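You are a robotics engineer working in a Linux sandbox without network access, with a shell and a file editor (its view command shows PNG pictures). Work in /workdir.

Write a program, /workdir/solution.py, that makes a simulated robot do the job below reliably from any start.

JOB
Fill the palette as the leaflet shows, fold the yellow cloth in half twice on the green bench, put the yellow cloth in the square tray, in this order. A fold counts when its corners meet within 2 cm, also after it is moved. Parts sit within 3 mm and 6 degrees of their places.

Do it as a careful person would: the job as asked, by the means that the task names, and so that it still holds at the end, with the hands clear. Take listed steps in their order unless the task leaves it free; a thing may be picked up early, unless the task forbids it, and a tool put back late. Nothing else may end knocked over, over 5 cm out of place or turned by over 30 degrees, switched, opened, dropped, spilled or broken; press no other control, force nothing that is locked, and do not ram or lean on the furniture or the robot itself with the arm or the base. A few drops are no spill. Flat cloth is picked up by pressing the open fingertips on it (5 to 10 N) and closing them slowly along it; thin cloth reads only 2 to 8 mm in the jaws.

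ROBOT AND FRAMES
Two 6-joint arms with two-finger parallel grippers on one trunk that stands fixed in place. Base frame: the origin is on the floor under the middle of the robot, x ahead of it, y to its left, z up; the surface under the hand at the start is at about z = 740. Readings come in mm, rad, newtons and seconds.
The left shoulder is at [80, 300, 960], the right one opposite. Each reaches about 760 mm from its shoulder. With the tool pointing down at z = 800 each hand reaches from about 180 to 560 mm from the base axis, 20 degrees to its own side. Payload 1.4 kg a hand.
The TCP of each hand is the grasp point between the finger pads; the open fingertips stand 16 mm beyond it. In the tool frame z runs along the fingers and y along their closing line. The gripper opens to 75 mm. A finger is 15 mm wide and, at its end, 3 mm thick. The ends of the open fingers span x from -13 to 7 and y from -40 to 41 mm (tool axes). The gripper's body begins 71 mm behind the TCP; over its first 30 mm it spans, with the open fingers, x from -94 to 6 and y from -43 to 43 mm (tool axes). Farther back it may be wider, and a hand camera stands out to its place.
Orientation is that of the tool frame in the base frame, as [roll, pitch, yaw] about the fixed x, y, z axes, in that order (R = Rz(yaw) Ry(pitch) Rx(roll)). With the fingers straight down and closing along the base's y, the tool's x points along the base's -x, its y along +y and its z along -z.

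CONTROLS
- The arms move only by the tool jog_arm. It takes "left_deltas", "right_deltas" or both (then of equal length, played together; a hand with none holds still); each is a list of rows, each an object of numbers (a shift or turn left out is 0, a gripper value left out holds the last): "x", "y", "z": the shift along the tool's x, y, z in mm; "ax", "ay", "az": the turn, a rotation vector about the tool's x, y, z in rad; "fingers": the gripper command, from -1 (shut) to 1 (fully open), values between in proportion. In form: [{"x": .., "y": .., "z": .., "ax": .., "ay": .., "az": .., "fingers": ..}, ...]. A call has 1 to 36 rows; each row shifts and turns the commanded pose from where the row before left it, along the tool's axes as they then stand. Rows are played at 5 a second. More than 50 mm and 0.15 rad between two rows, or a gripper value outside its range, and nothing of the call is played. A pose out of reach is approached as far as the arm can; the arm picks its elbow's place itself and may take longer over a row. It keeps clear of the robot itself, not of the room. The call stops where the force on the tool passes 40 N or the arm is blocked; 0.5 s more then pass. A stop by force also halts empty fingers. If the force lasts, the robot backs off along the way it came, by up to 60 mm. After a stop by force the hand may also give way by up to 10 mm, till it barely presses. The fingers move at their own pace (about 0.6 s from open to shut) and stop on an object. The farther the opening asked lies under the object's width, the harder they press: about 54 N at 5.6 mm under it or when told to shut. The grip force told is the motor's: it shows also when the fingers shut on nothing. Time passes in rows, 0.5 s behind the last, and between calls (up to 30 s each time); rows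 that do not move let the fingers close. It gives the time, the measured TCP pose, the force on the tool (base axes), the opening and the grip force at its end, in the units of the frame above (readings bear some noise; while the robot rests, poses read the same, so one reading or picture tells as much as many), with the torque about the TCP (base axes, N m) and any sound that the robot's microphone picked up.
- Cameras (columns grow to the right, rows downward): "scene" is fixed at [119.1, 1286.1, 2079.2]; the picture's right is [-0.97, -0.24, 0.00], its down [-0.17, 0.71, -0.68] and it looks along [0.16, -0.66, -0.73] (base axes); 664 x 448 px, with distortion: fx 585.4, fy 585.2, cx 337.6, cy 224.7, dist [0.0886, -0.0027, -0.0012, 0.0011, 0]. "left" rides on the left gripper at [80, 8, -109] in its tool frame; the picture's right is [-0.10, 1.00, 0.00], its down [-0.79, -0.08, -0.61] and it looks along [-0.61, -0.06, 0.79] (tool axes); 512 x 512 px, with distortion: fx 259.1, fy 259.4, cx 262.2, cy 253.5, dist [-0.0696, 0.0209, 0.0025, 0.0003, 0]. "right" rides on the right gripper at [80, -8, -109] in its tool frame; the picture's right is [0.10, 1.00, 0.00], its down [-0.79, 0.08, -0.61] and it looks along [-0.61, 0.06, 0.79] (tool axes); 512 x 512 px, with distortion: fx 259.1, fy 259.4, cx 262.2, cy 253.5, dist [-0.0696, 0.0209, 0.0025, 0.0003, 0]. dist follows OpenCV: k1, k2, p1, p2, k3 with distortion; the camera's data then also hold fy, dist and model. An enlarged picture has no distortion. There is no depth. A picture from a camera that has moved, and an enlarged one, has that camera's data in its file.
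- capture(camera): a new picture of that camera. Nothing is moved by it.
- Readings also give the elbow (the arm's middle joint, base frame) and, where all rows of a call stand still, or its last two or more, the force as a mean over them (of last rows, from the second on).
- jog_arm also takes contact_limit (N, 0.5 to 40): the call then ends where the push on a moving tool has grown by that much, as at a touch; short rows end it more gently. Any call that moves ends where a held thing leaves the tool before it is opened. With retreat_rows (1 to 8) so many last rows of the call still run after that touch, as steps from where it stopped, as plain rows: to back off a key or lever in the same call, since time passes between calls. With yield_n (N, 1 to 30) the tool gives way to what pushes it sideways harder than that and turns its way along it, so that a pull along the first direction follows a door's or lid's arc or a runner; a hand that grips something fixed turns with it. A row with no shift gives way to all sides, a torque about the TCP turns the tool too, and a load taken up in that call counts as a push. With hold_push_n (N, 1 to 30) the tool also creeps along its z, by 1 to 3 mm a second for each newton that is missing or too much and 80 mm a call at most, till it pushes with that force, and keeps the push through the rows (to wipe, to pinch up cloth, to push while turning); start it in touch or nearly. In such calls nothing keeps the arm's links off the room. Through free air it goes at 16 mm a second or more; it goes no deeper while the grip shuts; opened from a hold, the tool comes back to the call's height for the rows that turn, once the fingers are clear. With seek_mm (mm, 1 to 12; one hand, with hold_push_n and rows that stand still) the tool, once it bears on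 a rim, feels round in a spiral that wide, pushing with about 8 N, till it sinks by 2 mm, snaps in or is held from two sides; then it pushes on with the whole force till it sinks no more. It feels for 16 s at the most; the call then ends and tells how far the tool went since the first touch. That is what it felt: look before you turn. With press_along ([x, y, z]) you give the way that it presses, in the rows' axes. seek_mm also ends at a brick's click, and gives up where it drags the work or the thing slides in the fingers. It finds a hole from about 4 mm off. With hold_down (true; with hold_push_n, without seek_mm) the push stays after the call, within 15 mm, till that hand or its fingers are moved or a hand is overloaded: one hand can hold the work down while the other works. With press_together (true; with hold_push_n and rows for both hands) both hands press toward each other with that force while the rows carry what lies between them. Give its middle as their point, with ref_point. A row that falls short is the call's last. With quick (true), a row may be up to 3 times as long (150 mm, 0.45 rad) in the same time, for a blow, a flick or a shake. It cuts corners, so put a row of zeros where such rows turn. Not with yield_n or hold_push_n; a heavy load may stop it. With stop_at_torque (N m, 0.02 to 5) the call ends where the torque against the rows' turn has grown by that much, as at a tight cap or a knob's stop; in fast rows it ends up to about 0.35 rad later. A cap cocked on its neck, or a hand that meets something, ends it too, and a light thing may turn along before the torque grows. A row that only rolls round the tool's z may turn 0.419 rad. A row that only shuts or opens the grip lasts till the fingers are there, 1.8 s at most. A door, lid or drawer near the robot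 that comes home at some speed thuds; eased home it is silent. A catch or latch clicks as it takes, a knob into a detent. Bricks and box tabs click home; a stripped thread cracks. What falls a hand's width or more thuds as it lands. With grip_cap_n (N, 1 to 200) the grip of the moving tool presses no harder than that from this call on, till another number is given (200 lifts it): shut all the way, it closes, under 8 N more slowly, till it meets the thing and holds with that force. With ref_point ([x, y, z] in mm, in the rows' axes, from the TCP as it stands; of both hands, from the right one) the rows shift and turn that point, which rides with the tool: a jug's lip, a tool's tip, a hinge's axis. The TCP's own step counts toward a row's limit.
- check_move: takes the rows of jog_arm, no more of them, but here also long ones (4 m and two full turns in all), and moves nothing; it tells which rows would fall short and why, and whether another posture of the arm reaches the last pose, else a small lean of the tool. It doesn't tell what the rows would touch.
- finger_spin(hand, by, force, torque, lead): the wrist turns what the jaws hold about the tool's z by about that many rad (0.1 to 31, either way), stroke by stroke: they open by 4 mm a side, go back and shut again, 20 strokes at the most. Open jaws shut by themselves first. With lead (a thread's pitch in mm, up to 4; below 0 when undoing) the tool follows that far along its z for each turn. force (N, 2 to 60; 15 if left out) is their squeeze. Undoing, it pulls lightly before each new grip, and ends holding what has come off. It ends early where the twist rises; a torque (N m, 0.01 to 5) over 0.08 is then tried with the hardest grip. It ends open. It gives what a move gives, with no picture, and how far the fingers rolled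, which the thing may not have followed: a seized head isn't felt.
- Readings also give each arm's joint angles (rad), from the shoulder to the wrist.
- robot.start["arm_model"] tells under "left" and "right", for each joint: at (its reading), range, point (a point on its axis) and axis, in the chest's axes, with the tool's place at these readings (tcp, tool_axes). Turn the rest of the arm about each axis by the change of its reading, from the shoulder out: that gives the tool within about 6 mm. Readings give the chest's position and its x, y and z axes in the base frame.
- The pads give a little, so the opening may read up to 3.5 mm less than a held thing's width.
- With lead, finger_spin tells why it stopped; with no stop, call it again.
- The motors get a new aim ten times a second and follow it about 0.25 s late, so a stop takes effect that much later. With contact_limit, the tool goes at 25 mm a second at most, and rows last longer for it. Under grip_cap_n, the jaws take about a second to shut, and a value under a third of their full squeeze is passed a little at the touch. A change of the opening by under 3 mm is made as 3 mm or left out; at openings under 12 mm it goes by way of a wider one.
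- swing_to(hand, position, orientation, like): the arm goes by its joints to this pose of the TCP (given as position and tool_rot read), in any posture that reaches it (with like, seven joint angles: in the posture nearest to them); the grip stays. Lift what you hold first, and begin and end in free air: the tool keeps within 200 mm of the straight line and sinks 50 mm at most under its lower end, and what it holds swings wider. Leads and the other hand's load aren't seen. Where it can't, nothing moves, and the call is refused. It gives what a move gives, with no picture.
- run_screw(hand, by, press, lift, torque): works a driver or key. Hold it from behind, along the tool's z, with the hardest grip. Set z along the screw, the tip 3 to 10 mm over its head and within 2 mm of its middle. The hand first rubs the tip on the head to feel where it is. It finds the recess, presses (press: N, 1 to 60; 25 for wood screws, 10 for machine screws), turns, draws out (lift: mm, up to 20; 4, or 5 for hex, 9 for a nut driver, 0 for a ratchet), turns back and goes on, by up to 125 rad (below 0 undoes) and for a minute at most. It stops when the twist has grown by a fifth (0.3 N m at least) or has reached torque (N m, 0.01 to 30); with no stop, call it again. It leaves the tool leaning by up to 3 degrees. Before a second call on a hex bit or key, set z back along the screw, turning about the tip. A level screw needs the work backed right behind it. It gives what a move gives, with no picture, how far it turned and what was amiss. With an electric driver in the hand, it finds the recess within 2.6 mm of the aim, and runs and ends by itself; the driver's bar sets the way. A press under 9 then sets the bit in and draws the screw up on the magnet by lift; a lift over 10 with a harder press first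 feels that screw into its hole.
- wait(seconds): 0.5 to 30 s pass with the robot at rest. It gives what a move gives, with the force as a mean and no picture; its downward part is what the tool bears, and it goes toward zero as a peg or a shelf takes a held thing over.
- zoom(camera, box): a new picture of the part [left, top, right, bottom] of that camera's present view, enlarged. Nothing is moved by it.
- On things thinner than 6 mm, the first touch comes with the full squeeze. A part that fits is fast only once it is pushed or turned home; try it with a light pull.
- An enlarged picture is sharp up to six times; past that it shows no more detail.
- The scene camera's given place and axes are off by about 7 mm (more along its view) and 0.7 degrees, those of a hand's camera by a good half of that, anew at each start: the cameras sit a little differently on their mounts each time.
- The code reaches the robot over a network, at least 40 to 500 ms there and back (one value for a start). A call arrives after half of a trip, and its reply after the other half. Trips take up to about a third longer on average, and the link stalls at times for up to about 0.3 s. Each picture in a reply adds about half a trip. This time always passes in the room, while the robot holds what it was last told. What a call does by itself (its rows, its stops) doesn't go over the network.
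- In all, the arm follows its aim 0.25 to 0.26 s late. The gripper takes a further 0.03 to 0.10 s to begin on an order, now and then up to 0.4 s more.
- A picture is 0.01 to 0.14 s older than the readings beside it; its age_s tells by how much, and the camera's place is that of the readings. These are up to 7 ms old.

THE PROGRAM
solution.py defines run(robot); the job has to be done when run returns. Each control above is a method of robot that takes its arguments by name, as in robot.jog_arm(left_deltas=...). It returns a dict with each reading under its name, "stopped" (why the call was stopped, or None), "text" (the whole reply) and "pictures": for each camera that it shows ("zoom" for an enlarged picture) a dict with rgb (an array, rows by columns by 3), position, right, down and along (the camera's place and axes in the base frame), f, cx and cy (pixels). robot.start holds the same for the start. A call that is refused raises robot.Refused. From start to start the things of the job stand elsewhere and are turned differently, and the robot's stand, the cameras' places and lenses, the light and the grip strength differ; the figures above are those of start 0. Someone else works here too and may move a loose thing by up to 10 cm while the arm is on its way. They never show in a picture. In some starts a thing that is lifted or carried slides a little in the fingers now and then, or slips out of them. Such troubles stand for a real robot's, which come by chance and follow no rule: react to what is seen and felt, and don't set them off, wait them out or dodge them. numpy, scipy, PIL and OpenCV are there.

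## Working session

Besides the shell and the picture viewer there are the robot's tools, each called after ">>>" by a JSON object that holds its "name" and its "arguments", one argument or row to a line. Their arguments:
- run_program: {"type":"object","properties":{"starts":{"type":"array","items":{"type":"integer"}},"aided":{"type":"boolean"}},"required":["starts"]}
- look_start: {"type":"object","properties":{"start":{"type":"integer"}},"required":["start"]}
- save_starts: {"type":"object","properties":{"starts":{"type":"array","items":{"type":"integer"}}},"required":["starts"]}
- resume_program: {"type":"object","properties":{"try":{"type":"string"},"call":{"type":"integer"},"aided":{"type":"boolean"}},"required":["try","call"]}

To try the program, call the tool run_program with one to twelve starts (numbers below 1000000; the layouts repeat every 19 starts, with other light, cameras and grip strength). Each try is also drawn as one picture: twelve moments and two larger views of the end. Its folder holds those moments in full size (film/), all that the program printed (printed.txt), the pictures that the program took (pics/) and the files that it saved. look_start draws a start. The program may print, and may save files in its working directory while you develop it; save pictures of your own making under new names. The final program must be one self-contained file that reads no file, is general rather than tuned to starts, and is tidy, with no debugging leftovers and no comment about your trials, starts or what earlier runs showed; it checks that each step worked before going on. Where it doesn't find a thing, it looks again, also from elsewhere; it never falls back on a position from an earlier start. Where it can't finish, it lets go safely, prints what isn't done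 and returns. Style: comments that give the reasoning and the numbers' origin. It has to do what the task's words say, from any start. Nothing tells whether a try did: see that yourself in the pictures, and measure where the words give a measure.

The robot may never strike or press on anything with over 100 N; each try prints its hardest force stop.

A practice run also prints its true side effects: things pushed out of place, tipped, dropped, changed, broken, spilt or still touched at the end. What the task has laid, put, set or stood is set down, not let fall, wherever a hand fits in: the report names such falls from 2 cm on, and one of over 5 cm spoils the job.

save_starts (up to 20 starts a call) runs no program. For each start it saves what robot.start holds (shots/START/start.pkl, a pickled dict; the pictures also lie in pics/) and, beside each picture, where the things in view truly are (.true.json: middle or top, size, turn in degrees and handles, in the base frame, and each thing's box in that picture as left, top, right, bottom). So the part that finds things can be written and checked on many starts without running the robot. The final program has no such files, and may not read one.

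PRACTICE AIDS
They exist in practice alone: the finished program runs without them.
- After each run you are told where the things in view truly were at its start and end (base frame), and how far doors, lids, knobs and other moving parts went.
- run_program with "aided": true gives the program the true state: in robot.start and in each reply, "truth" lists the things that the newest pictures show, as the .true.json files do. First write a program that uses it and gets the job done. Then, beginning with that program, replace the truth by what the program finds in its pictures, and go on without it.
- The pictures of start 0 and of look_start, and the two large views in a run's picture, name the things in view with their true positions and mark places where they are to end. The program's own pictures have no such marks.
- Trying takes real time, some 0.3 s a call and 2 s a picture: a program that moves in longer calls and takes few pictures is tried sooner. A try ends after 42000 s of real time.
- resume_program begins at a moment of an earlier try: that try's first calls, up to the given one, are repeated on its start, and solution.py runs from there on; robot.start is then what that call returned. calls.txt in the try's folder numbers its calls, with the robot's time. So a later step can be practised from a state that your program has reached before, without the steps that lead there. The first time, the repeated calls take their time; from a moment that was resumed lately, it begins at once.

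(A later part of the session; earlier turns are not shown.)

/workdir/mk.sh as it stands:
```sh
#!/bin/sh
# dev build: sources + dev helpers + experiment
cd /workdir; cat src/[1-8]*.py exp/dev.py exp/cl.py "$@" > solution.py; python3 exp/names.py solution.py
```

```bash
cd /workdir && cat src/10_base.py src/20_view.py
```

```text
import cv2
import numpy as np
from scipy import ndimage
from scipy.optimize import least_squares
from scipy.spatial.transform import Rotation

# Lengths are in mm and angles in rad. A pose is a 4 x 4 matrix in the base frame.
DEG = np.pi / 180
UP = np.array([0.0, 0.0, 1.0])
BENCH = 740.0  # height of the bench top; the calibration takes it as its datum


class GiveUp(Exception):
    """A step can't be done."""


class Disturbed(Exception):
    """A move didn't run as planned; the step has to look again and start over."""


# ------------------------------------------------------------------ geometry

def rot_x(a):
    c, s = np.cos(a), np.sin(a)
    return np.array([[1, 0, 0], [0, c, -s], [0, s, c]])


def rot_y(a):
    c, s = np.cos(a), np.sin(a)
    return np.array([[c, 0, s], [0, 1, 0], [-s, 0, c]])


def rot_z(a):
    c, s = np.cos(a), np.sin(a)
    return np.array([[c, -s, 0], [s, c, 0], [0, 0, 1]])


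def rot(vector):
    return cv2.Rodrigues(np.array(vector, float))[0]


def rot_vector(R):
    return Rotation.from_matrix(R).as_rotvec()


def pose(p=(0, 0, 0), R=np.eye(3)):
    T = np.eye(4)
    T[:3, :3], T[:3, 3] = R, p
    return T


def inverse(T):
    return pose(-T[:3, :3].T @ T[:3, 3], T[:3, :3].T)


def apply(T, points):
    return np.asarray(points, float) @ T[:3, :3].T + T[:3, 3]


def shifted(T, by):
    return pose(T[:3, 3] + by, T[:3, :3])


def norm(v):
    return np.linalg.norm(v, axis=-1)


def unit(v):
    v = np.asarray(v, float)
    return v / np.maximum(norm(v), 1e-9)[..., None]


def heading(v):
    return np.arctan2(v[1], v[0])


def level(angle):
    """The level unit vector with that heading."""
    return np.array([np.cos(angle), np.sin(angle), 0.0])


def wrap(angle):
    return (angle + np.pi) % (2 * np.pi) - np.pi


def at_height(xy, z):
    return np.array([xy[0], xy[1], z], float)


def hand_down(yaw, lean=0.0, toward=None):
    """Fingers down with the camera looking along `yaw`, then leant so that they point `toward` a heading."""
    toward = yaw if toward is None else toward
    return rot_z(toward) @ rot_y(-lean) @ rot_z(yaw - toward) @ rot_y(np.pi)


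# ------------------------------------------------------------------ the arms

# Link lengths of robot.start["arm_model"], brought to zero angles. Joints: base yaw, three
# parallel pitches, wrist yaw, roll. The left arm is the mirror image of the right one.
UPPER_ARM, FOREARM, WRIST, SHOULDER_OUT = 264.0, np.array([-60.0, 0, 245.0]), 74.0, 20.0
WRIST_TO_TCP = np.array([44.0, 0, 166.3])
# The joints' ranges; the elbow's begins where the arm is straight (0.24 rad).
JOINT_LOW = np.array([-2.5, -1.53, 0.30, -1.53, -1.53, -2.05])
JOINT_HIGH = np.array([2.5, 2.05, 3.05, 1.53, 1.53, 2.05])
ROW_MM, ROW_RAD, CALL_ROWS = 45.0, 0.135, 36  # just inside the limits of jog_arm
ROW_JOINT = 0.16  # what a joint follows in one row without falling behind
JAW = 75.0
# What the calibration expects of an arm (see Arm.set_errors), and the spread about it.
USUAL_ERRORS = np.r_[np.zeros(6), np.array([0.3, 0.1, 0.9]) * DEG, np.zeros(9)]
ERROR_SPREAD = np.r_[np.array([0.7, 0.6, 0.6, 2.0, 2.0, 3.0, 0.3, 0.3, 0.3]) * DEG,
                     np.full(3, 4.0), np.full(3, 0.4 * DEG), np.full(3, 4.0)]
# Outermost points of a hand (tool axes): open fingertips, finger roots, body, camera, wrist motors.
HAND = np.array([[x, side * y, z] for side in (-1, 1) for x, y, z in
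                 [(6, 40, 16), (-4, 40, 16), (10, 68, -68), (-94, 68, -68), (98, 22, -95), (98, 22, -130),
                  (-95, 45, -170), (5, 45, -170), (-95, 45, -280), (5, 45, -280)]], float)


class Arm:
    """Kinematics of one arm, and the map between the poses that are read and the true ones."""

    def __init__(self, name, start):
        self.name = name
        self.side = 1 if name == "left" else -1
        self.base = np.array([60.0, 300.0 * self.side, 960.0])
        self.update(start)
        self.aim = self.read                # the commanded pose, in the terms of the readings
        self.opening = self.width           # the commanded opening
        self.given_mount = inverse(self.read) @ camera_pose(start["pictures"][name])
        self.white_balance = np.ones(3, np.float32)
        self.set_errors(USUAL_ERRORS)
        self.lens = View(start["pictures"][name], self)

    def update(self, reply):
        turn = Rotation.from_euler("xyz", reply[self.name + "_tool_rot"]).as_matrix()
        self.read = pose(reply[self.name + "_position"], turn)
        self.width = reply[self.name + "_gripper_width"]
        self.force = np.array(reply[self.name + "_ft_force"])

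    def set_errors(self, errors):
        """Six joint zero errors, three sags, the camera's shift and turn, and the TCP's error amid its work space."""
        self.errors = errors
        middle = self.joints(pose(self.base + [330, 0, -160], hand_down(0)))
        self.offset = errors[15:18] + (self.forward(middle) - self.forward(middle + self.bend(middle)))[:3, 3]
        self.mount = pose(self.given_mount[:3, 3] + errors[9:12], rot(errors[12:15]) @ self.given_mount[:3, :3])

    def bend(self, q):
        """How far the links stand from their motors: a zero error, and a sag that grows with the lever."""
        upper, fore, hand = np.sin(q[1]), np.sin(q[1] + q[2] - 0.24), np.sin(q[1] + q[2] + q[3])
        levers = [0, upper + 0.6 * fore + 0.2 * hand - 0.8, fore + 0.3 * hand - 0.9, hand, 0, 0]
        return self.errors[:6] + np.r_[0, self.errors[6:9], 0, 0] * levers

    def forward(self, q):
        pitch = np.cumsum(q[1:4])
        wrist = (rot_y(pitch[0]) @ UP * UPPER_ARM + rot_y(pitch[1]) @ FOREARM
                 + rot_y(pitch[2]) @ UP * WRIST + [SHOULDER_OUT, 0, 0])
        R = rot_z(q[0]) @ rot_y(pitch[2]) @ rot_x(q[4]) @ rot_z(q[5])
        return pose(self.base + rot_z(q[0]) @ wrist + R @ WRIST_TO_TCP, R)

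    def joints(self, T):
        """The elbow-up joint angles of a pose; too far away, they are those of the straight arm."""
        wrist = T[:3, 3] - T[:3, :3] @ WRIST_TO_TCP - self.base
        yaw = heading(wrist)
        M = rot_z(-yaw) @ T[:3, :3]
        pitch = np.arctan2(M[0, 2], M[2, 2]) % (2 * np.pi)
        out = norm(wrist[:2]) - SHOULDER_OUT - WRIST * np.sin(pitch)
        up = wrist[2] - WRIST * np.cos(pitch)
        fore = norm(FOREARM)
        bow = np.arccos(np.clip((out ** 2 + up ** 2 - UPPER_ARM ** 2 - fore ** 2) / (2 * UPPER_ARM * fore), -1, 1))
        shoulder = np.arctan2(out, up) - np.arctan2(fore * np.sin(bow), UPPER_ARM + fore * np.cos(bow))
        elbow = bow + np.arctan2(-FOREARM[0], FOREARM[2])
        return np.array([yaw, shoulder, elbow, pitch - shoulder - elbow,
                         -np.arcsin(np.clip(M[1, 2], -1, 1)), np.arctan2(M[1, 0], M[1, 1])])

    def true_of(self, read):
        q = self.joints(read)
        return shifted(self.forward(q + self.bend(q)), self.offset)

    def motors_for(self, T):
        q = self.joints(shifted(T, -self.offset))
        return q - self.bend(q - self.bend(q))

    def slack(self, T):
        """How far (rad) the nearest joint is from its end at a true pose; below 0 it is out of reach."""
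        q = self.joints(shifted(T, -self.offset))
        if q[2] < JOINT_LOW[2]:
            return -1.0
        both = np.array([q, q - self.bend(q)])  # the links have their stops, the motors their ranges
        return min((both - JOINT_LOW).min(), (JOINT_HIGH - both).min())

    def within_reach(self, T):
        """A waypoint in free air, or the nearest that the joints allow."""
        if self.slack(T) > 0.02:
            return T
        q = np.clip(self.joints(shifted(T, -self.offset)), JOINT_LOW + 0.12, JOINT_HIGH - 0.12)
        return shifted(self.forward(q), self.offset)

    @property
    def pose(self):
        return self.true_of(self.read)

    @property
    def goal(self):
        """The true pose that the present command stands for."""
        return self.true_of(self.aim)

    def between(self, start, q_end, share):
        """A straight line for the TCP, with the turn of a move by joints, which never winds the wrist up."""
        q_start = self.joints(start)
        by_joints = self.forward(q_start + share * (q_end - q_start))
        straight = pose((1 - share) * start[:3, 3] + share * self.forward(q_end)[:3, 3], by_joints[:3, :3])
        for part in np.linspace(1, 0, 11):
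            T = shifted(by_joints, part * (straight[:3, 3] - by_joints[:3, 3]))
            q = self.joints(T)
            if np.all(q > JOINT_LOW) and np.all(q < JOINT_HIGH):
                break
        return T


class Rig:
    """The robot: moves in true poses, and pictures with true camera poses."""

    def __init__(self, robot):
        self.robot = robot
        self.left, self.right = Arm("left", robot.start), Arm("right", robot.start)
        self.arms = (self.left, self.right)

    def other(self, arm):
        return self.right if arm is self.left else self.left

    def take(self, reply):
        for arm in self.arms:
            arm.update(reply)
        return reply

    def wait(self, seconds=0.5):
        self.take(self.robot.wait(seconds=seconds))

    def send(self, rows, **options):
        """Plays rows ({arm: list}); gives why they were stopped, or None."""
        for first in range(0, len(next(iter(rows.values()))), CALL_ROWS):
            deltas = {arm.name + "_deltas": part[first:first + CALL_ROWS] for arm, part in rows.items()}
            reply = self.take(self.robot.jog_arm(**deltas, **options))
            if reply["stopped"] or "out of reach" in reply["text"]:
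                return reply["stopped"] or "the hand fell short"
        return None

    def play(self, paths, step=ROW_MM, opening=None, loaded=False, **options):
        """Moves the arms together through true poses ({arm: [poses]}), `step` mm a row at most.

        `loaded` tells that the hands are meant to end held back by something.
        """
        aims = {arm: [arm.aim] for arm in paths}
        for ends in zip(*paths.values()):
            if any(arm.slack(T) < 0 for arm, T in zip(paths, ends)):
                raise Disturbed("a pose is out of reach")
            goals = [arm.motors_for(T) for arm, T in zip(paths, ends)]
            count = 1
            while True:
                legs = [[aims[arm][-1]] + [arm.between(aims[arm][-1], q, (i + 1) / count) for i in range(count)]
                        for arm, q in zip(paths, goals)]
                steps = [inverse(a) @ b for leg in legs for a, b in zip(leg, leg[1:])]
                turns = [np.abs(np.diff([arm.joints(T) for T in leg], axis=0)).max() for arm, leg in zip(paths, legs)]
                excess = max(max(norm(d[:3, 3]) / step, norm(rot_vector(d[:3, :3])) / ROW_RAD) for d in steps)
                excess = max(excess, min(max(turns) / ROW_JOINT, 30 / count)) / (3 if options.get("quick") else 1)
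                if excess <= 1:
                    break
                count = int(np.ceil(count * excess))
            for arm, leg in zip(paths, legs):
                aims[arm] += leg[1:]
        rows = {}
        for arm, chain in aims.items():
            if opening is not None:
                arm.opening = opening
            steps = [inverse(a) @ b for a, b in zip(chain, chain[1:])]
            rows[arm] = [dict(zip(("x", "y", "z", "ax", "ay", "az", "fingers"),
                                  map(float, [*d[:3, 3], *rot_vector(d[:3, :3]), finger_command(arm.opening)])))
                         for d in steps]
        stopped = self.send(rows, **options)
        for arm, chain in aims.items():
            # The robot doesn't tell its command, and shifts it at stops and after pressing. In free
            # air the tool rests within 5 mm of it, so the readings draw the belief back.
            miss = inverse(chain[-1]) @ arm.read
            share = 1.0 if stopped else 0.0 if loaded else 1.0 if norm(miss[:3, 3]) > 7 else 0.4
            arm.aim = chain[-1] @ pose(share * miss[:3, 3], rot(share * rot_vector(miss[:3, :3])))
        return stopped

    def move_both(self, paths, **options):
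        stopped = self.play(paths, **options)
        if stopped:
            raise Disturbed(stopped)

    def move(self, arm, *path, **options):
        self.move_both({arm: list(path)}, **options)

    def settle(self, goals, within=1.5, tries=4):
        """Takes out what the joints' friction leaves between the hands and their poses ({arm: pose})."""
        for _ in range(tries):
            off = {arm: [T] for arm, T in goals.items() if norm(T[:3, 3] - arm.pose[:3, 3]) > within}
            if not off:
                return
            for arm in off:
                arm.aim = arm.read
            self.move_both(off)

    def fingers(self, arms, opening, rows=1, **options):
        """Brings the jaws to an opening, evenly over so many rows."""
        steps = {arm: [{"fingers": finger_command(w)} for w in np.linspace(arm.opening, opening, rows + 1)[1:]] for arm in arms}
        for arm in arms:
            arm.opening = opening
        return self.send(steps, **options)

    def look(self, arm, point=None, span=None):
        """A picture of a hand's camera; with a point, enlarged so that it is `span` mm wide there."""
        for _ in range(5):
            if point is None:
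                picture = self.robot.capture(camera=arm.name)["pictures"][arm.name]
            else:
                local = apply(inverse(arm.pose @ arm.mount), point)
                half = np.clip(span / 2 * arm.lens.focal[0] / norm(local), 43, 255)
                middle = np.clip(arm.lens.pixels(local), half, 512 - half)
                box = [int(v) for v in (*(middle - half), *(middle + half))]
                picture = self.robot.zoom(camera=arm.name, box=box)["pictures"]["zoom"]
            before, arm.read = arm.read, camera_pose(picture) @ inverse(arm.given_mount)
            # A picture is older than its pose, so it only counts if the arm has been at rest.
            if norm(arm.read[:3, 3] - before[:3, 3]) < 0.6:
                break
        return View(picture, arm)


def finger_command(opening):
    return float(np.clip(2 * opening / JAW - 1, -1, 1))


def camera_pose(picture):
    axes = np.column_stack([picture["right"], picture["down"], picture["along"]])
    return pose(picture["position"], Rotation.from_matrix(axes).as_matrix())


# ------------------------------------------------------------------ pictures

# A finger as two convex parts (tool axes, y from its pad outward), and the outline of the hand's
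# body as its camera sees it; both measured on pictures of one hand taken by the other.
FINGER = [np.array([[6, 0, 16], [6, 2.5, 16], [-4, 0, 16], [-4, 2.5, 16], [8, 0, -10], [8, 6.5, -10],
                    [-25, 0, -10], [-25, 6.5, -10]], float),
          np.array([[8, 0, -10], [8, 6.5, -10], [-25, 0, -10], [-25, 6.5, -10], [10, 0, -68], [10, 30, -68],
                    [-85, 0, -68], [-85, 30, -68]], float)]
BODY_OUTLINE = np.array([[x, y, z] for x in (6, -85) for y in (-58, 58) for z in (-72, -115)], float)


class View:
    """A picture of a hand's camera with its lens and its true pose."""

    def __init__(self, picture, arm):
        self.rgb = picture["rgb"]
        self.focal = np.array([picture["f"], picture.get("fy", picture["f"])], float)
        self.centre = np.array([picture["cx"], picture["cy"]], float)
        self.dist = np.array(picture.get("dist", np.zeros(5)), float)
        self.arm, self.read, self.width = arm, arm.read, arm.width
        self.colour = self.rgb * arm.white_balance

    @property
    def pose(self):
        return self.arm.true_of(self.read) @ self.arm.mount

    def pixels(self, local):
        """Pixels of points that are given in the camera's frame."""
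        depth = np.maximum(local[..., 2], 1.0)
        x, y = local[..., 0] / depth, local[..., 1] / depth
        k1, k2, p1, p2, k3 = self.dist
        r = np.minimum(x * x + y * y, 4.0)
        gain = 1 + r * (k1 + r * (k2 + r * k3))
        bent = [x * gain + 2 * p1 * x * y + p2 * (r + 2 * x * x), y * gain + p1 * (r + 2 * y * y) + 2 * p2 * x * y]
        return np.stack(bent, -1) * self.focal + self.centre

    def project(self, points):
        return self.pixels(apply(inverse(self.pose), points))

    def local_rays(self, pixels):
        K = np.array([[self.focal[0], 0, self.centre[0]], [0, self.focal[1], self.centre[1]], [0, 0, 1]])
        flat = cv2.undistortPointsIter(np.array(pixels, float).reshape(-1, 1, 2), K, self.dist, None, None,
                                       (cv2.TERM_CRITERIA_COUNT, 12, 0)).reshape(-1, 2)
        return np.column_stack([flat, np.ones(len(flat))]).reshape(np.shape(pixels)[:-1] + (3,))

    def on_plane(self, pixels, z):
        T = self.pose
        rays = self.local_rays(pixels) @ T[:3, :3].T
        return T[:3, 3] + rays * (z - T[2, 3]) / np.minimum(rays[..., 2:], -0.05)

    def inside(self, pixels, margin=2):
        return np.all((pixels > margin) & (pixels < np.array(self.rgb.shape[1::-1]) - 1 - margin), axis=-1)

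    def silhouette(self, local, margin):
        """Mask of the convex hull of points in the camera's frame, grown by `margin` pixels."""
        mask = np.zeros(self.rgb.shape[:2], np.uint8)
        hull = cv2.convexHull(np.clip(self.pixels(local), -5000, 5000).round().astype(np.int32))
        cv2.fillConvexPoly(mask, hull, 1)
        cv2.polylines(mask, [hull], True, 1, max(1, int(round(2 * margin))))
        return mask > 0

    def clear_of_hand(self, margin=1.5):
        """Mask of the pixels that the camera's own hand doesn't hide; the margin is in mm."""
        to_camera = inverse(self.arm.mount)
        parts = [BODY_OUTLINE] + [(part + [0, self.width / 2, 0]) * [1, side, 1] for part in FINGER for side in (-1, 1)]
        return ~np.any([self.silhouette(apply(to_camera, part), margin * self.focal[0] / 140) for part in parts], axis=0)

    def from_above(self, image, grid, z):
        """An image of this view as it lies on a level plane; 0 where the view doesn't reach."""
        pixels = self.project(grid.points(z)).astype(np.float32)
        return cv2.remap(image.astype(np.float32), pixels[..., 0], pixels[..., 1], cv2.INTER_LINEAR)


class Grid:
    """A map of the bench: columns run along the base's x, rows along its y."""

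    def __init__(self, low, high, cell):
        self.low, self.cell = np.array(low[:2], float), cell
        self.shape = tuple(np.ceil((np.array(high[:2]) - self.low) / cell).astype(int)[::-1] + 1)

    def points(self, z):
        rows, columns = np.indices(self.shape)
        return np.dstack([self.low[0] + columns * self.cell, self.low[1] + rows * self.cell, np.full(self.shape, z)])

    def place(self, cells):
        """Base x, y of (column, row)."""
        return self.low + np.asarray(cells, float) * self.cell

    def cells(self, points):
        return (np.asarray(points, float)[..., :2] - self.low) / self.cell

    def sample(self, image, points):
        return sample(image, self.cells(points))


def sample(image, pixels):
    return ndimage.map_coordinates(np.asarray(image, np.float32), [pixels[..., 1], pixels[..., 0]], order=1, mode="nearest")


def blur(image, sigma):
    return cv2.GaussianBlur(np.asarray(image, np.float32), (0, 0), sigma)


def rectangle_edges(middle, half, z, spacing):
    """Points along a level rectangle's sides, clear of its corners, and their outward normals."""
    points, normals = [], []
    for axis in (0, 1):
        for sign in (-1, 1):
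            span = half[1 - axis] - 2
            for along in np.linspace(-span, span, max(2, int(2 * span / spacing))):
                normal = np.eye(3)[axis] * sign
                points.append(at_height(middle, z) + normal * half[axis] + np.eye(3)[1 - axis] * along)
                normals.append(normal)
    return np.array(points), np.array(normals)


def find_edges(image, pixels, directions, reach):
    """The steepest rise along each direction within `reach` pixels: its offset and its height."""
    span = np.arange(-reach - 1, reach + 1.01, 0.5)
    values = sample(image, pixels[:, None] + directions[:, None] * span[:, None])
    rise, middle = values[:, 4:] - values[:, :-4], span[2:-2]
    peak, each = np.clip(rise.argmax(1), 1, rise.shape[1] - 2), np.arange(len(pixels))
    before, top, after = rise[each, peak - 1], rise[each, peak], rise[each, peak + 1]
    fraction = np.clip(0.5 * (before - after) / np.minimum(before - 2 * top + after, -1e-6), -1, 1)
    return middle[peak] + 0.5 * fraction, top


def fit_edges(view, image, T, points, normals, reaches, least_rise, usable=None, prior=None):
    """Refines a thing's pose T in the camera's frame, till its edges lie where the image rises along their normals.

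    `prior` holds the tolerated shifts and turns of the first guess, in the thing's axes. Gives
    the pose and, for each point, whether an edge was found there.
    """
    tangents = np.cross(normals, UP)
    guess = T
    for reach in reaches:
        pixels = view.pixels(apply(T, points))
        across = unit(view.pixels(apply(T, points + tangents)) - pixels)[:, ::-1] * [1, -1]
        across *= np.sign(((view.pixels(apply(T, points + normals)) - pixels) * across).sum(1))[:, None]
        offset, rise = find_edges(image, pixels, across, reach)
        seen = (rise > least_rise) & view.inside(pixels)
        if usable is not None:
            seen &= sample(usable, pixels) > 0.99
        if seen.sum() < 8:
            return guess, np.zeros(len(points), bool)
        target = pixels + across * offset[:, None]

        def misses(change):
            moved = T @ pose(change[:3], rot(change[3:]))
            return ((view.pixels(apply(moved, points)) - target) * across).sum(1)

        for _ in range(4):
            miss = misses(np.zeros(6))
            slopes = np.column_stack([(misses(1e-4 * e) - miss) / 1e-4 for e in np.eye(6)])
            weights = seen / (1 + (miss / (reach / 5)) ** 2)
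            gone = inverse(guess) @ T
            hold = np.full(6, 1e-6) if prior is None else 1 / np.square(prior)
            change = -np.linalg.solve(slopes.T @ (slopes * weights[:, None]) + np.diag(hold),
                                      slopes.T @ (weights * miss) + hold * np.r_[gone[:3, 3], rot_vector(gone[:3, :3])])
            T = T @ pose(change[:3], rot(change[3:]))
    return T, seen & (np.abs(misses(np.zeros(6))) < 0.4 * reaches[-1])
```

```bash
cd /workdir && cat src/35_bench.py src/50_tray.py src/60_clothsee.py; cat exp/fake.py exp/t3.py
```

```text
# ------------------------------------------------------------------ the bench

# Under white light the bench has a hue of 85 to 110 degrees and a saturation near 0.18; board
# and tray have 30 to 35 and 0.4 to 0.55, the cloth 37 to 50 (60 in a glare) and 0.6 or more.
TIPS = np.array([1.0, 0.0, 16.0])  # the middle of the fingertips' ends, in tool axes


def hue_and_saturation(colour):
    hsv = cv2.cvtColor(np.asarray(colour, np.float32).reshape(-1, 1, 3), cv2.COLOR_RGB2HSV).reshape(np.shape(colour))
    return hsv[..., 0], hsv[..., 1]


def materials(view):
    """Masks of the bench's green, of wood and of the cloth's yellow."""
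    hue, saturation = hue_and_saturation(blur(view.colour, 0.7))
    clear = view.clear_of_hand()
    green = (hue > 62) & (hue < 135) & (saturation > 0.085) & (saturation < 0.32)
    yellow = (hue < 64) & (saturation > np.interp(hue, [33, 38, 50], [1.0, 0.55, 0.38]))
    wood = (hue > 27) & (hue < 42) & (saturation > 0.25) & (saturation < 0.66) & ~yellow
    return green & clear, wood & clear, yellow & clear


def depth_inside(mask, cell):
    """How far (mm) each cell of a mask lies from its edge."""
    return cv2.distanceTransform(mask.astype(np.uint8), cv2.DIST_L2, cv2.DIST_MASK_PRECISE) * cell


def largest_part(mask):
    labels, count = ndimage.label(mask)
    return labels == np.bincount(labels.ravel(), minlength=2)[1:].argmax() + 1


def on_tips(point, R):
    """The TCP pose that puts the fingertips at a point."""
    return pose(point - R @ TIPS, R)


def tips_of(T):
    return apply(T, TIPS)


class Bench:
    """Maps of the bench, from pictures that both hands take from high above it."""

    grid = Grid((100, -600), (860, 760), 3.0)

    def __init__(self, views, palette):
        self.views, grid = views, self.grid
        votes = np.zeros((5,) + grid.shape)
        for view in views:
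            green, wood, yellow = materials(view)
            # At half a pan's height, a cell is free air if bench or board shows behind it.
            for index, (mask, height) in enumerate([(green, 0), (wood, 9), (yellow, 5), (green | wood, 14), (view.clear_of_hand(), 14)]):
                votes[index] += view.from_above(mask, grid, BENCH + height)
        green, self.wood, yellow, free = votes[:4] > 0.5 * np.maximum(votes[4], 1)
        self.bare = ndimage.binary_opening(votes[0] > 0.5, iterations=2)
        self.cloth = largest_part(ndimage.binary_opening(yellow, iterations=2))
        self.to_cloth = depth_inside(~self.cloth, grid.cell)
        points = grid.points(PALETTE_TOP)
        local = apply(inverse(palette), points)
        self.palette = within(local[..., 0], local[..., 1], np.add(PALETTE_HALF, 4))
        x = points[..., 0]
        self.near = np.percentile(np.where(green, x, np.inf).min(1)[green.any(1)], 30)
        # All else that stands there is either large, as the leaflet and the shelves are, or may be a pan.
        standing = ~free & ~self.palette & (self.to_cloth > 6)
        solid = depth_inside(depth_inside(~standing, grid.cell) < 7, grid.cell) > 40
        self.large = depth_inside(~solid, grid.cell) < 36
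        self.small = standing & ~self.large & (x > self.near)
        self.far = ndimage.minimum_filter1d(np.where(self.large & (x > 450), x, x.max()).min(1), 11)

    def has_room(self, points):
        """Whether points are clear of what stands at the back; the leaflet leans back by 0.73 mm a mm."""
        far = np.interp(points[:, 1], self.grid.low[1] + np.arange(len(self.far)) * self.grid.cell, self.far)
        return np.all(points[:, 0] < far + 0.6 * (points[:, 2] - BENCH))

    def allows(self, arm, T, floor=BENCH + 30, margin=0.05):
        """Whether the arm reaches T, with the hand's body above `floor` and all of the hand in free room."""
        points = apply(T, HAND)
        return (points[HAND[:, 2] < 0, 2].min() > floor and hand_is_clear(arm, T, BENCH - 25, margin)
                and self.has_room(points[HAND[:, 2] < 0]))


def survey(rig, palette):
    """Looks over the whole bench with both hands, near to far, and parks them."""
    views = []
    rig.move_both({arm: [above(arm)] for arm in rig.arms}, opening=JAW)
    for x, z, lean in ((250, 1020, 0.0), (380, 1000, 0.15), (460, 1020, 0.42)):
        rig.move_both({arm: [pose([x, y, z], hand_down(0, lean))] for arm, y in zip(rig.arms, (330, -180))})
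        views += [rig.look(arm) for arm in rig.arms]
    rig.move(rig.right, parked(rig.right))
    return Bench(views, palette)


def above(arm, height=BENCH + 130, T=None):
    """A pose, or the present one, raised till the fingertips are at a height; far out it also draws back."""
    low = arm.goal if T is None else T
    T = shifted(low, UP * max(0, height - tips_of(low)[2]))
    while arm.slack(T) < 0.02 and norm(T[:2, 3] - arm.base[:2]) > 300:
        T = shifted(T, -5 * level(heading(T[:3, 3] - arm.base)))
    return T if arm.slack(T) >= 0 else arm.within_reach(low)


def draw_back(rig):
    """Raises both hands, and takes those that are near the middle out toward their own sides."""
    rig.move_both({arm: [above(arm, BENCH + 100)] for arm in rig.arms})
    rig.move_both({arm: [above(arm, BENCH + 130, shifted(arm.goal, [0, arm.side * max(0, 200 - arm.side * arm.goal[1, 3]), 0]))] for arm in rig.arms})


def hover(rig, bench, arm, point, distance, turn=0.0):
    """Brings a hand's camera to look at a point from as steeply above as it gets; tells whether it could."""
    outward = heading(point - arm.base)
    for lean in np.arange(0, 0.9, 0.08):
        for yaw in (turn, turn + 0.9, turn - 0.9, 1.7, -1.7):
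            T = camera_on(arm, hand_down(outward + yaw, lean, outward), point, distance, (0, -0.55))
            if tips_of(T)[2] > BENCH + 70 and bench.allows(arm, T, BENCH + 90, 0.08):
                rig.move(arm, above(arm, min(tips_of(T)[2], BENCH + 100)), T)
                return True
    return False


def leaning(arm, tips, yaw, margin=0.08):
    """The fingertips at a point, the hand turned to `yaw` and leant outward no more than the reach needs."""
    for lean in np.arange(0, 1.5, 0.05):
        T = on_tips(tips, hand_down(yaw, lean, heading(tips - arm.base)))
        if arm.slack(T) > margin:
            return T
    raise Disturbed("a point is out of reach")


def yaw_of(T):
    return heading(np.cross(T[:3, 1], UP))


def stances(bench, arm, tips, across):
    """The poses with the fingertips on a point and the jaws closing along a heading, each with its cost."""
    for yaw in (across - np.pi / 2, across + np.pi / 2):
        for lean in np.arange(-0.49, 0.71, 0.07):
            T = on_tips(tips, hand_down(yaw, lean))
            if bench.allows(arm, T, BENCH + 25, 0.07) and arm.slack(shifted(T, UP * 35)) > 0.02:
                yield abs(lean) + 0.2 * abs(arm.joints(T)[5]), T


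def stance(bench, arm, tips, across):
    return min(stances(bench, arm, tips, across), key=lambda each: each[0], default=(0, None))[1]


def pinch(rig, grips, opening, force):
    """Presses the open fingertips on cloth ({arm: pose}) from close above, and shuts them slowly along it."""
    over = {arm: shifted(T, UP * 10) for arm, T in grips.items()}
    rig.move_both({arm: [T] for arm, T in over.items()}, step=20, opening=opening)
    rig.settle(over, 1.5, 3)
    rig.play({arm: [shifted(T, -UP * 2)] for arm, T in grips.items()}, step=6)
    # The soft joints take two seconds to build up the push. The jaws shut by 4 mm a row, since they mangle steps under 3 mm.
    down, building = unit(sum(T[:3, :3].T @ -UP for T in grips.values())), [opening] * 9
    for _ in range(3):
        rows = [{"fingers": finger_command(w)} for w in building + [*np.linspace(opening, 0, int(opening / 4) + 1), 0]]
        stopped = rig.send({arm: rows for arm in grips}, hold_push_n=force, press_along=[float(v) for v in down])
        # The robot takes a ridge that shifts in the jaws for a thing that it has lost, and stops.
        if "left the tool" not in (stopped or ""):
            break
        opening = max(arm.width for arm in grips)
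        building = [opening] * 2
    for arm in grips:
        arm.opening, arm.aim = 0, arm.read


def draw_cloth_aside(rig, bench, height):
    """Takes the cloth where it is widest, and draws it to a bare place away from the pans."""
    grid, points = bench.grid, bench.grid.points(BENCH)
    middle = points[np.unravel_index(depth_inside(bench.cloth, grid.cell).argmax(), grid.shape)]
    taken = depth_inside(bench.bare | (bench.to_cloth < 12), grid.cell) < 12
    # A hidden pan most likely lies under the cloth's side that is toward the palette.
    cost = 2.0 * taken + (bench.to_cloth < 35) * np.clip(0.3 + (points[..., 1] - middle[1]) / 100, 0, 1.5)
    moves = []
    for by in (length * level(angle) for length in (70, 100, 130) for angle in np.arange(0, 2 * np.pi, 0.25)):
        for arm in rig.arms:
            if norm((middle + by - arm.base)[:2]) < 540 and 270 < (middle + by)[0] < 510:
                moves.append((grid.sample(cost, points[bench.cloth] + by).mean() + norm(middle - arm.base) / 5000, arm, by))
    _, arm, by = min(moves, key=lambda move: move[0], default=(0, None, None))
    T = arm and stance(bench, arm, middle, heading(cv2.PCACompute(points[bench.cloth], None)[1][0]) + np.pi / 2)
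    if T is None:
        raise Disturbed("the hand can't get at the cloth")
    note('aside', arm.name, middle, by)
    rig.move(rig.other(arm), above(rig.other(arm)), parked(rig.other(arm)))
    rig.move(arm, above(arm), above(arm, BENCH + 90, T), opening=55)
    pinch(rig, {arm: T}, 55, 5.0)
    rig.play({arm: [leaning(arm, middle + share * by + UP * z, yaw_of(T)) for share, z in ((0, height), (1, height), (1, 12))]}, step=25)
    rig.fingers([arm], 55)
    rig.move(arm, above(arm), parked(arm))


# ------------------------------------------------------------------ the tray

TRAY_HALF, TRAY_WALL = 110.0, 6.0
TRAY_FLOOR, TRAY_TOP = BENCH + 5, BENCH + 30


def find_tray(views):
    """The tray's pose at the height of its floor, turned by less than 45 degrees."""
    def shape(x, y):
        out = np.maximum(abs(x), abs(y)) - TRAY_HALF
        band, around = (out > -18) & (out < 0), (out >= 0) & (out < 18)
        return band / band.sum() - around / around.sum()

    # Upright walls stand where the pictures show wood both at their foot and at their top.
    grid = Bench.grid
    wood, other = np.zeros((2,) + grid.shape)
    for view in views:
        green, wooden, _ = materials(view)
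        wood += view.from_above(wooden, grid, TRAY_TOP)
        other += np.maximum(view.from_above(green, grid, BENCH), view.from_above(green, grid, TRAY_TOP))
    score, T = match_shape(np.clip(wood, 0, 1) * np.clip(1 - other, 0, 1), grid, shape, 185, np.arange(-45, 45, 1.5) * DEG)
    if score < 0.55:
        raise Disturbed("the tray is nowhere to be seen")
    return shifted(T, UP * TRAY_FLOOR)


def tray_corners(tray):
    return apply(tray, np.column_stack([CORNERS * TRAY_HALF, np.zeros(4)]))


def slide_tray(rig, bench, tray, by):
    """Takes the tray by its right wall, and slides it along the bench."""
    arm = rig.right
    wall = at_height(apply(tray, [0, TRAY_WALL / 2 - TRAY_HALF, 0]), TRAY_TOP - 14)
    T = stance(bench, arm, wall, heading(tray[:3, 1]))
    if T is None:
        raise Disturbed("the hand can't get at the tray")
    rig.move(arm, above(arm), above(arm, BENCH + 90, T), shifted(T, UP * 30), opening=32)
    rig.settle({arm: shifted(T, UP * 30)}, 2, 2)
    rig.move(arm, T, step=10)
    rig.fingers([arm], 0)
    held = 2 < arm.width < 10
    if held:
        rig.move(arm, shifted(T, by), step=15)
    rig.fingers([arm], 32)
    rig.move(arm, shifted(arm.pose, UP * 30), above(arm), step=25)
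    if not held:
        raise Disturbed("the jaws didn't close on the tray")


# ------------------------------------------------------------------ seeing the cloth

SIDE = 305.0           # of the square cloth, measured on pictures of it spread out
CLOTH_TOP = BENCH + 1.5


class Tip:
    """A point of the cloth's outline in one picture, as it would lie if it were flat on the bench."""

    def __init__(self, view, one, other):
        """`one` and `other` are the outline's points on its two sides, from the tip outward."""
        lines = []
        for side in (one[3:], other[3:]):
            middle = side.mean(0)
            along = np.linalg.svd(side - middle)[2][0]
            lines.append((middle, along * np.sign(along @ (side[-1] - side[0]))))
        (a, self.first), (b, self.second) = lines
        meet = a + self.first * np.linalg.lstsq(np.column_stack([self.first, -self.second]), b - a, rcond=None)[0][0]
        self.blunt = norm(meet - one[0])
        self.bent = max(np.std(np.cross(side - middle, along)[:, 2]) for side, (middle, along) in zip((one[3:], other[3:]), lines))
        self.point = meet if self.blunt < 3 else one[0]
        self.inward = unit(self.first + self.second)
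        self.angle = np.arccos(np.clip(self.first @ self.second, -1, 1))
        self.view, self.ray = view, unit(self.point - view.pose[:3, 3])
        # A real corner that lies flat is square, straight to 0.25 mm and sharp to 1.5 mm; the end of a fold is rounder.
        self.doubt = (abs(self.angle - np.pi / 2) / (35 * DEG) + max(0, self.bent - 0.25) / 0.5 + max(0, self.blunt - 1.5) / 1.5)


def tips_in(view, reach=22):
    """The pointed parts of the cloth's outline, each judged by `reach` mm on both sides."""
    yellow = cv2.morphologyEx(materials(view)[2].astype(np.uint8), cv2.MORPH_OPEN, np.ones((2, 2), np.uint8))
    clear = cv2.erode(view.clear_of_hand().astype(np.uint8), np.ones((5, 5), np.uint8), borderValue=0)
    tips = []
    for contour in cv2.findContours(yellow, cv2.RETR_EXTERNAL, cv2.CHAIN_APPROX_NONE)[0]:
        if cv2.contourArea(contour) < 1000:
            continue
        pixels = ndimage.gaussian_filter1d(contour[:, 0].astype(float), 1.0, axis=0, mode="wrap")
        points = view.on_plane(pixels, CLOTH_TOP)
        run = np.r_[0, np.cumsum(norm(np.diff(points, axis=0)))]
        steps = np.arange(0, run[-1], 1.0)
        free = np.interp(steps, run, sample(clear, pixels)) > 0.99
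        points = np.column_stack([np.interp(steps, run, column) for column in points.T])
        sense = np.sign(np.cross(points, np.roll(points, -1, axis=0))[:, 2].sum())
        turn = 0
        for span in (reach // 3, reach):
            back, ahead = points - np.roll(points, span, axis=0), np.roll(points, -span, axis=0) - points
            turn = turn + sense * np.arctan2(np.cross(back, ahead)[:, 2], (back * ahead).sum(1)) / 2
        peaks = (turn == ndimage.maximum_filter1d(turn, reach, mode="wrap")) & (turn > 45 * DEG)
        for index in np.flatnonzero(peaks & ndimage.minimum_filter1d(free, reach + 1, mode="wrap")):
            sides = [(index + way * np.arange(reach)) % len(points) for way in (-1, 1)]
            tips.append(Tip(view, *(points[side[free[side]]] for side in sides)))
    return tips


class Corner:
    """Where the rays to some tips meet, and how doubtful it is that a real corner lies flat there."""

    def __init__(self, tips):
        across = [np.eye(3) - np.outer(tip.ray, tip.ray) for tip in tips]
        lowest = 0.003 * np.outer(UP, UP)  # a lone ray ends on the bench
        self.point = np.linalg.solve(sum(across) + lowest, sum(A @ tip.point for A, tip in zip(across, tips)) + lowest @ tips[0].point)
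        self.miss = max(norm(A @ (self.point - tip.point)) for A, tip in zip(across, tips))
        self.height = self.point[2] - CLOTH_TOP
        self.inward = unit(sum(tip.inward for tip in tips))
        lone = len({tip.view.arm for tip in tips}) == 1
        self.doubt = np.median([tip.doubt for tip in tips]) + max(0, self.height - 6) / 15 + 0.7 * lone
        self.point[2] = BENCH


class Cloth:
    """The cloth as pictures from several places show it."""

    grid = Grid((100, -600), (800, 600), 2.0)

    def __init__(self, views):
        grid = self.grid
        yellow, other = np.zeros((2,) + grid.shape)
        for view in views:
            mask = ndimage.binary_fill_holes(materials(view)[2])
            yellow += view.from_above(mask, grid, CLOTH_TOP)
            other += view.from_above(view.clear_of_hand(4) & ~mask, grid, CLOTH_TOP)
        self.mask = ndimage.binary_fill_holes(largest_part(ndimage.binary_opening(yellow > other + 0.4, iterations=2)))
        self.points = grid.points(BENCH)[self.mask]
        self.area = len(self.points) * grid.cell ** 2
        if self.area < 4000:
            raise Disturbed("the cloth is nowhere to be seen")
        self.middle = self.points.mean(0)
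        self.whole = (yellow + other)[ndimage.binary_dilation(self.mask, iterations=2)].min() > 0.3
        to_cloth = depth_inside(~self.mask, grid.cell)
        tips = sorted((tip for view in views for tip in tips_in(view) if grid.sample(to_cloth, tip.point[None])[0] < 25), key=lambda tip: tip.doubt)
        self.corners = []
        while tips:
            same = [tips.pop(0)]
            for tip in sorted(tips, key=lambda tip: norm(tip.point - same[0].point)):
                joined = Corner(same + [tip])
                if all(tip.view is not each.view for each in same) and tip.inward @ same[0].inward > 0.6 and joined.miss < 5 and -12 < joined.height < 50:
                    same.append(tip)
                    tips.remove(tip)
            if all(norm(Corner(same).point - corner.point) > 12 for corner in self.corners):
                self.corners.append(Corner(same))

    def frame(self):
        """The corners of the smallest rectangle round the cloth: near right, far right, far left, near left."""
        box = np.array([at_height(xy, BENCH) for xy in cv2.boxPoints(cv2.minAreaRect(self.points[:, :2].astype(np.float32)))])
        return np.array(sorted(box, key=lambda corner: heading(corner - box.mean(0))))

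    def corner_near(self, point, within):
        return min((corner for corner in self.corners if norm(corner.point - point) < within), key=lambda corner: corner.doubt, default=None)


def see_cloth(rig, middle):
    """Both hands look down on the cloth, on its near part and on its far part."""
    draw_back(rig)
    for _ in range(3):
        views = []
        for x in np.clip(middle[0] + np.array([-105, 10]), [255, 300], [400, 470]):
            places = {arm: np.array([x, np.clip(middle[1], -130, 130) + arm.side * 150, 1000]) for arm in rig.arms}
            rig.move_both({arm: [leaning(arm, place, 0.0)] for arm, place in places.items()}, opening=JAW)
            views += [rig.look(arm, middle, 470) for arm in rig.arms]
        cloth = Cloth(views)
        if cloth.whole and norm(cloth.middle - middle) < 110:
            break
        middle = cloth.middle
    return cloth


def sight_corner(rig, arm, point, inward, within):
    """A corner's place as a hand's own camera sees it from close by, or None."""
    tips = [tip for tip in tips_in(rig.look(arm, point, 140), 18) if norm(tip.point - point) < within and tip.inward @ inward > 0.7]
    tip = min(tips, key=lambda tip: tip.doubt + norm(tip.point - point) / 8, default=None)
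    return tip and at_height(tip.point, BENCH)


def ends_of_cloth(view, middle, way, band):
    """How far the cloth reaches from a point against and along a level direction, judged within a band across it."""
    yellow = materials(view)[2]
    labels, _ = ndimage.label(yellow)
    yellow &= (np.bincount(labels.ravel()) > 2000)[labels]
    clear = view.clear_of_hand(3)
    out, aside = np.arange(45, 215, 0.5), np.arange(*band, 2.0)
    lengths = []
    for sign in (-1, 1):
        points = at_height(middle, CLOTH_TOP) + aside[:, None, None] * np.cross(UP, way) + sign * out[:, None] * way
        pixels = view.project(points)
        last = ((sample(yellow, pixels) > 0.5) * np.arange(len(out))).max(1)
        beyond = pixels[np.arange(len(aside)), np.minimum(last + 8, len(out) - 1)]
        seen = (last > 0) & view.inside(beyond) & (sample(clear, beyond) > 0.9)
        if seen.mean() < 0.4:
            return None
        # Where the edge waves it stands higher and seems farther out, so the line keeps to the inner side.
        terms, ends, weights = np.column_stack([np.ones(seen.sum()), aside[seen]]), out[last[seen]], np.ones(seen.sum())
        for _ in range(30):
            line = np.linalg.lstsq(terms * weights[:, None], ends * weights, rcond=None)[0]
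            miss = ends - terms @ line
            weights = np.sqrt(np.where(miss > 0, 0.35, 0.65) / np.maximum(abs(miss), 0.5))
        lengths.append(line[0])
    return lengths
"kinematic stand-in for the robot, with a drawn flat cloth; catches crashes and reach problems offline"
import sys,os,pickle,numpy as np,cv2
from scipy.spatial.transform import Rotation
class Refused(Exception): pass
class Fake:
    Refused=Refused
    def __init__(s,n,G):
        s.G=G; s.start=pickle.load(open(f'/workdir/shots/{n}/start.pkl','rb')); s.t=0; s.T={}; s.w={}; s.mount={}; s.poly=None; s.shut=2.0; s.rig=None
        for a in ('left','right'):
            s.T[a]=G['pose'](s.start[a+'_position'],Rotation.from_euler('xyz',s.start[a+'_tool_rot']).as_matrix()); s.w[a]=75.
            s.mount[a]=G['inverse'](s.T[a])@G['camera_pose'](s.start['pictures'][a])
    def reply(s):
        r=dict(time=s.t,stopped=None,text='',pictures={})
        for a in s.T:
            r[a+'_position']=s.T[a][:3,3].round(1).tolist(); r[a+'_tool_rot']=Rotation.from_matrix(s.T[a][:3,:3]).as_euler('xyz').tolist(); r[a+'_gripper_width']=s.w[a]; r[a+'_ft_force']=[0,0,0]
        return r
    def wait(s,seconds): s.t+=seconds; return s.reply()
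    def jog_arm(s,left_deltas=None,right_deltas=None,**k):
        G=s.G
        if left_deltas and right_deltas: assert len(left_deltas)==len(right_deltas)
        for a,rows in (('left',left_deltas),('right',right_deltas)):
            for r in rows or []:
                p=[r.get(c,0) for c in 'xyz']; v=[r.get('a'+c,0) for c in 'xyz']; assert np.linalg.norm(p)<=50 and np.linalg.norm(v)<=.15
                s.T[a]=s.T[a]@G['pose'](p,G['rot'](v))
                if 'fingers' in r: s.w[a]=max(s.shut,(r['fingers']+1)/2*75)
        s.t+=0.2*len(left_deltas or right_deltas)+.9; return s.reply()
    def capture(s,camera):
        G=s.G; p=dict(s.start['pictures'][camera]); 
        if camera!='scene':
            C=s.T[camera]@s.mount[camera]; p.update(position=C[:3,3],right=C[:3,0],down=C[:3,1],along=C[:3,2])
            arm=getattr(s.rig,camera); img=np.zeros((512,512,3),'u1'); img[:]=np.array([130,150,125])/arm.white_balance
            if s.poly is not None:
                P=np.vstack([np.linspace(a,b,30) for a,b in zip(s.poly,np.roll(s.poly,-1,0))]); loc=G['apply'](G['inverse'](arm.true_of(s.T[camera])@arm.mount),P)
                cv2.fillPoly(img,[arm.lens.pixels(loc).clip(-3000,3000).round().astype('i4')],[int(x) for x in (np.array([220,180,40])/arm.white_balance).clip(0,255)])
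            p['rgb']=img
        s.t+=.3; return dict(pictures={camera:p},stopped=None,text='')
    def zoom(s,camera,box):
        p=s.capture(camera)['pictures'][camera]; return dict(pictures={'zoom':p},stopped=None,text='')
import sys,os,re; sys.path.insert(0,'/workdir/exp'); from fake import *
os.makedirs('/tmp/f',exist_ok=True)
for n in map(int,sys.argv[1:]):
    os.makedirs(f'/tmp/f/099_start{n}',exist_ok=True); os.chdir(f'/tmp/f/099_start{n}'); os.system('rm -f *')
    G={}; exec(compile(open('/workdir/solution.py').read(),'solution.py','exec'),G); globals().update({k:v for k,v in G.items() if k not in('G','n')})
    fk=Fake(n,G); rig,pal=setup(fk); fk.rig=rig; LIMIT[:]=[1e5,100,1e5]; Lf,R=rig.arms
    L=pickle.load(open(f'/workdir/runs/023_start{n}/log.pkl','rb'))
    def mk(l):
        a=getattr(rig,l['cam']); r,w=a.read,a.width; a.read=l['read']; a.width=l['width']; v=View(l['pic'],a); a.read,a.width=r,w; return v
    txt=open(f'/workdir/runs/023_start{n}/notes.txt').read(); ns=list(map(int,re.findall(r' log (\d+) t',txt))); TRUTH.update(L[ns[0]-1]['truth'])
    F=Folder(rig,pal); F.bench=Bench([mk(l) for l in L[ns[0]-10:ns[0]-4]],pal); F.tray=find_tray(F.bench.views)
    F.place=np.array([max(F.bench.near+35,280)+SIDE/2,float(re.findall(r'room \[ *\S+ +(\S+)',txt)[-1]),740.]); print(n,F.place,F.tray[:3,3],F.bench.near)
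    F.cloth=Cloth([mk(l) for l in L[ns[0]-4:ns[0]]])
    def attempt(name,f):
        t=fk.t
        try: f(); print('  ',name,'ok',round(fk.t-t),end='')
        except Exception as e:
            print('\n  ',name,repr(e),[(x.name,x.lineno) for x in traceback.extract_tb(e.__traceback__)][2:])
    def true(C): TRUTH['yellow cloth']=dict(TRUTH['yellow cloth'],own_corners=np.array(C).tolist())
    l,r=corner_at(F,3),corner_at(F,2); holds={Lf:Hold(l,np.pi/4,32,34) if l.doubt<1.2 else Hold(l),R:Hold(r,opening=30,tilt=0.04)}
    cost,g=F.grips_for(holds); print('  cost',round(cost,1),g and [round(yaw_of(T)/DEG) for T in g.values()],end='')
    attempt('take',lambda:F.take(g,holds)); attempt('hang',lambda:F.hang(330,120))
    for how in ('plain','drag','swing'): attempt(how,lambda:(F.hang(330,125),F.lay_out(125,1,how)))
    attempt('back',lambda:(F.hang(530,135),F.lay_out(135,-1,'plain'),F.let_go(rig.arms)))
    sq=lambda m,hx,hy,a=0:np.array([m+rot_z(a)@[x*hx,y*hy,0] for x,y in ((-1,-1),(1,-1),(1,1),(-1,1))])
    fk.poly=sq(F.place-[15,0,0],152,152,.05); true(fk.poly[[3,0,1,2]]); STATE['hem']=[0,1]
    def f1():
        see(F,F.place); l,r=corner_at(F,0),corner_at(F,1); F.fold_once({Lf:Hold(l,-np.pi/4,40,36),R:Hold(r,np.pi/4,40,36)})
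    attempt('fold1',f1)
    fk.poly=sq(F.place-[60,0,0],76,152); true(fk.poly[[3,0,0,3]]); fk.shut=4; attempt('fold2',lambda:F.fold_again(see(F,F.place-[70,0,0]).frame()))
    fk.poly=sq(F.place+[-60,76,0],76,76); fk.shut=7; attempt('tray',lambda:F.put_in_tray(see(F,F.place+[-70,70,0]).frame())); print()
```

```bash
cd /workdir && sed -i "s/assert np.linalg.norm(p)<=50 and np.linalg.norm(v)<=.15/q=3 if k.get('quick') else 1; assert np.linalg.norm(p)<=50*q and np.linalg.norm(v)<=.15*q/" exp/fake.py && ./mk.sh exp/e15.py && time python3 exp/t3.py 0 2 3 7 9 10 13 14 16 17 19 21 2>&1 | cut -c1-260
```

```text
names ok
0 [ 432.5 -111.5  740. ] [ 301. -441.  745.] 160.0
  cost 0.8 [-27, 37]   take ok 24
   hang Disturbed("the cloth's place is out of reach") [('hang', 1858), ('carry', 1847), ('holding', 1843)]

   plain Disturbed("the cloth's place is out of reach") [('hang', 1858), ('carry', 1847), ('holding', 1843)]

   drag Disturbed("the cloth's place is out of reach") [('hang', 1858), ('carry', 1847), ('holding', 1843)]

   swing Disturbed("the cloth's place is out of reach") [('hang', 1858), ('carry', 1847), ('holding', 1843)]

   back Disturbed("the cloth's place is out of reach") [('hang', 1858), ('carry', 1847), ('holding', 1843)]
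   fold1 ok 49
   fold2 ValueError('min() iterable argument is empty') [('fold_again', 1915)]
   tray ok 29
2 [432.5   0.  740. ] [ 328. -312.  745.] 190.0
  cost 0.8 [-28, 17]   take ok 25   hang ok 6   plain ok 12   drag ok 13   swing ok 12   back ok 14   fold1 ok 50
   fold2 Disturbed('a pose is out of reach') [('fold_again', 1918), ('pinch', 895), ('move_both', 288), ('play', 255)]
   tray ok 35
3 [432.5   0.  740. ] [ 331. -309.  745.] 193.0
  cost 1.8 [-58, 9]   take ok 24   hang ok 6   plain ok 9   drag ok 12   swing ok 11   back ok 15   fold1 ok 50
   fold2 Disturbed('a pose is out of reach') [('fold_again', 1918), ('pinch', 895), ('move_both', 288), ('play', 255)]
   tray ok 35
7 [432.5 -45.5 740. ] [ 307. -378.  745.] 163.0
  cost 1.5 [-74, -10]   take ok 24   hang ok 6   plain ok 11   drag ok 12   swing ok 11   back ok 15   fold1 ok 51
   fold2 Disturbed('a pose is out of reach') [('fold_again', 1918), ('pinch', 895), ('move_both', 288), ('play', 255)]
   tray ok 35
9 [432.5   0.  740. ] [ 394. -324.  745.] 241.0
  cost 2.3 [-73, 61]   take ok 24   hang ok 5   plain ok 9   drag ok 12   swing ok 11   back ok 15   fold1 ok 51
   fold2 Disturbed('a pose is out of reach') [('fold_again', 1918), ('pinch', 895), ('move_both', 288), ('play', 255)]
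   tray ok 36
10 [432.5 -48.5 740. ] [ 433. -369.  745.] 244.0
  cost 1.6 [-56, 29]   take ok 27
   hang Disturbed("the cloth's place is out of reach") [('hang', 1858), ('carry', 1847), ('holding', 1843)]

   plain Disturbed("the cloth's place is out of reach") [('hang', 1858), ('carry', 1847), ('holding', 1843)]

   drag Disturbed("the cloth's place is out of reach") [('hang', 1858), ('carry', 1847), ('holding', 1843)]

   swing Disturbed("the cloth's place is out of reach") [('hang', 1858), ('carry', 1847), ('holding', 1843)]
   back ok 15   fold1 ok 50
   fold2 Disturbed('a pose is out of reach') [('fold_again', 1918), ('pinch', 895), ('move_both', 288), ('play', 255)]
   tray ok 35
13 [432.5   0.  740. ] [ 286. -303.  745.] 160.0
  cost 1.0 [-63, 1]   take ok 24   hang ok 6   plain ok 11   drag ok 14   swing ok 12   back ok 15   fold1 ok 51
   fold2 Disturbed('a pose is out of reach') [('fold_again', 1918), ('pinch', 895), ('move_both', 288), ('play', 255)]
   tray ok 35
14 [432.5   0.  740. ] [ 352. -315.  745.] 193.0
  cost 1.5 [-26, 17]   take ok 24   hang ok 6   plain ok 9   drag ok 12   swing ok 12   back ok 19   fold1 ok 51
   fold2 Disturbed('a pose is out of reach') [('fold_again', 1918), ('pinch', 895), ('move_both', 288), ('play', 255)]
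   tray ok 35
16 [432.5 -27.5 740. ] [ 412. -348.  745.] 241.0
  cost 0.8 [-45, 5]   take ok 24   hang ok 6   plain ok 10   drag ok 13   swing ok 11   back ok 17   fold1 ok 50
   fold2 Disturbed('a pose is out of reach') [('fold_again', 1918), ('pinch', 895), ('move_both', 288), ('play', 255)]
   tray ok 35
17 [432.5   0.7 740. ] [ 358. -315.  745.] 193.0
  cost 2.1 [-12, 49]   take ok 24   hang ok 6   plain ok 10   drag ok 12   swing ok 12   back ok 17   fold1 ok 51
   fold2 Disturbed('a pose is out of reach') [('fold_again', 1918), ('pinch', 895), ('move_both', 288), ('play', 255)]
   tray ok 36
19 [ 432.5 -108.5  740. ] [ 307. -438.  745.] 163.0
  cost 0.8 [-28, 37]   take ok 24
   hang Disturbed("the cloth's place is out of reach") [('hang', 1858), ('carry', 1847), ('holding', 1843)]

   plain Disturbed("the cloth's place is out of reach") [('hang', 1858), ('carry', 1847), ('holding', 1843)]

   drag Disturbed("the cloth's place is out of reach") [('hang', 1858), ('carry', 1847), ('holding', 1843)]

   swing Disturbed("the cloth's place is out of reach") [('hang', 1858), ('carry', 1847), ('holding', 1843)]

   back Disturbed("the cloth's place is out of reach") [('hang', 1858), ('carry', 1847), ('holding', 1843)]
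   fold1 ok 49
   fold2 ValueError('min() iterable argument is empty') [('fold_again', 1915)]
   tray ok 30
21 [432.5   0.  740. ] [ 331. -315.  745.] 193.0
  cost 0.8 [-28, 17]   take ok 23   hang ok 6   plain ok 12   drag ok 13   swing ok 12   back ok 14   fold1 ok 50
   fold2 Disturbed('a pose is out of reach') [('fold_again', 1918), ('pinch', 895), ('move_both', 288), ('play', 255)]
   tray ok 36
real	1m3.599s
user	1m0.987s
sys	0m5.007s
```

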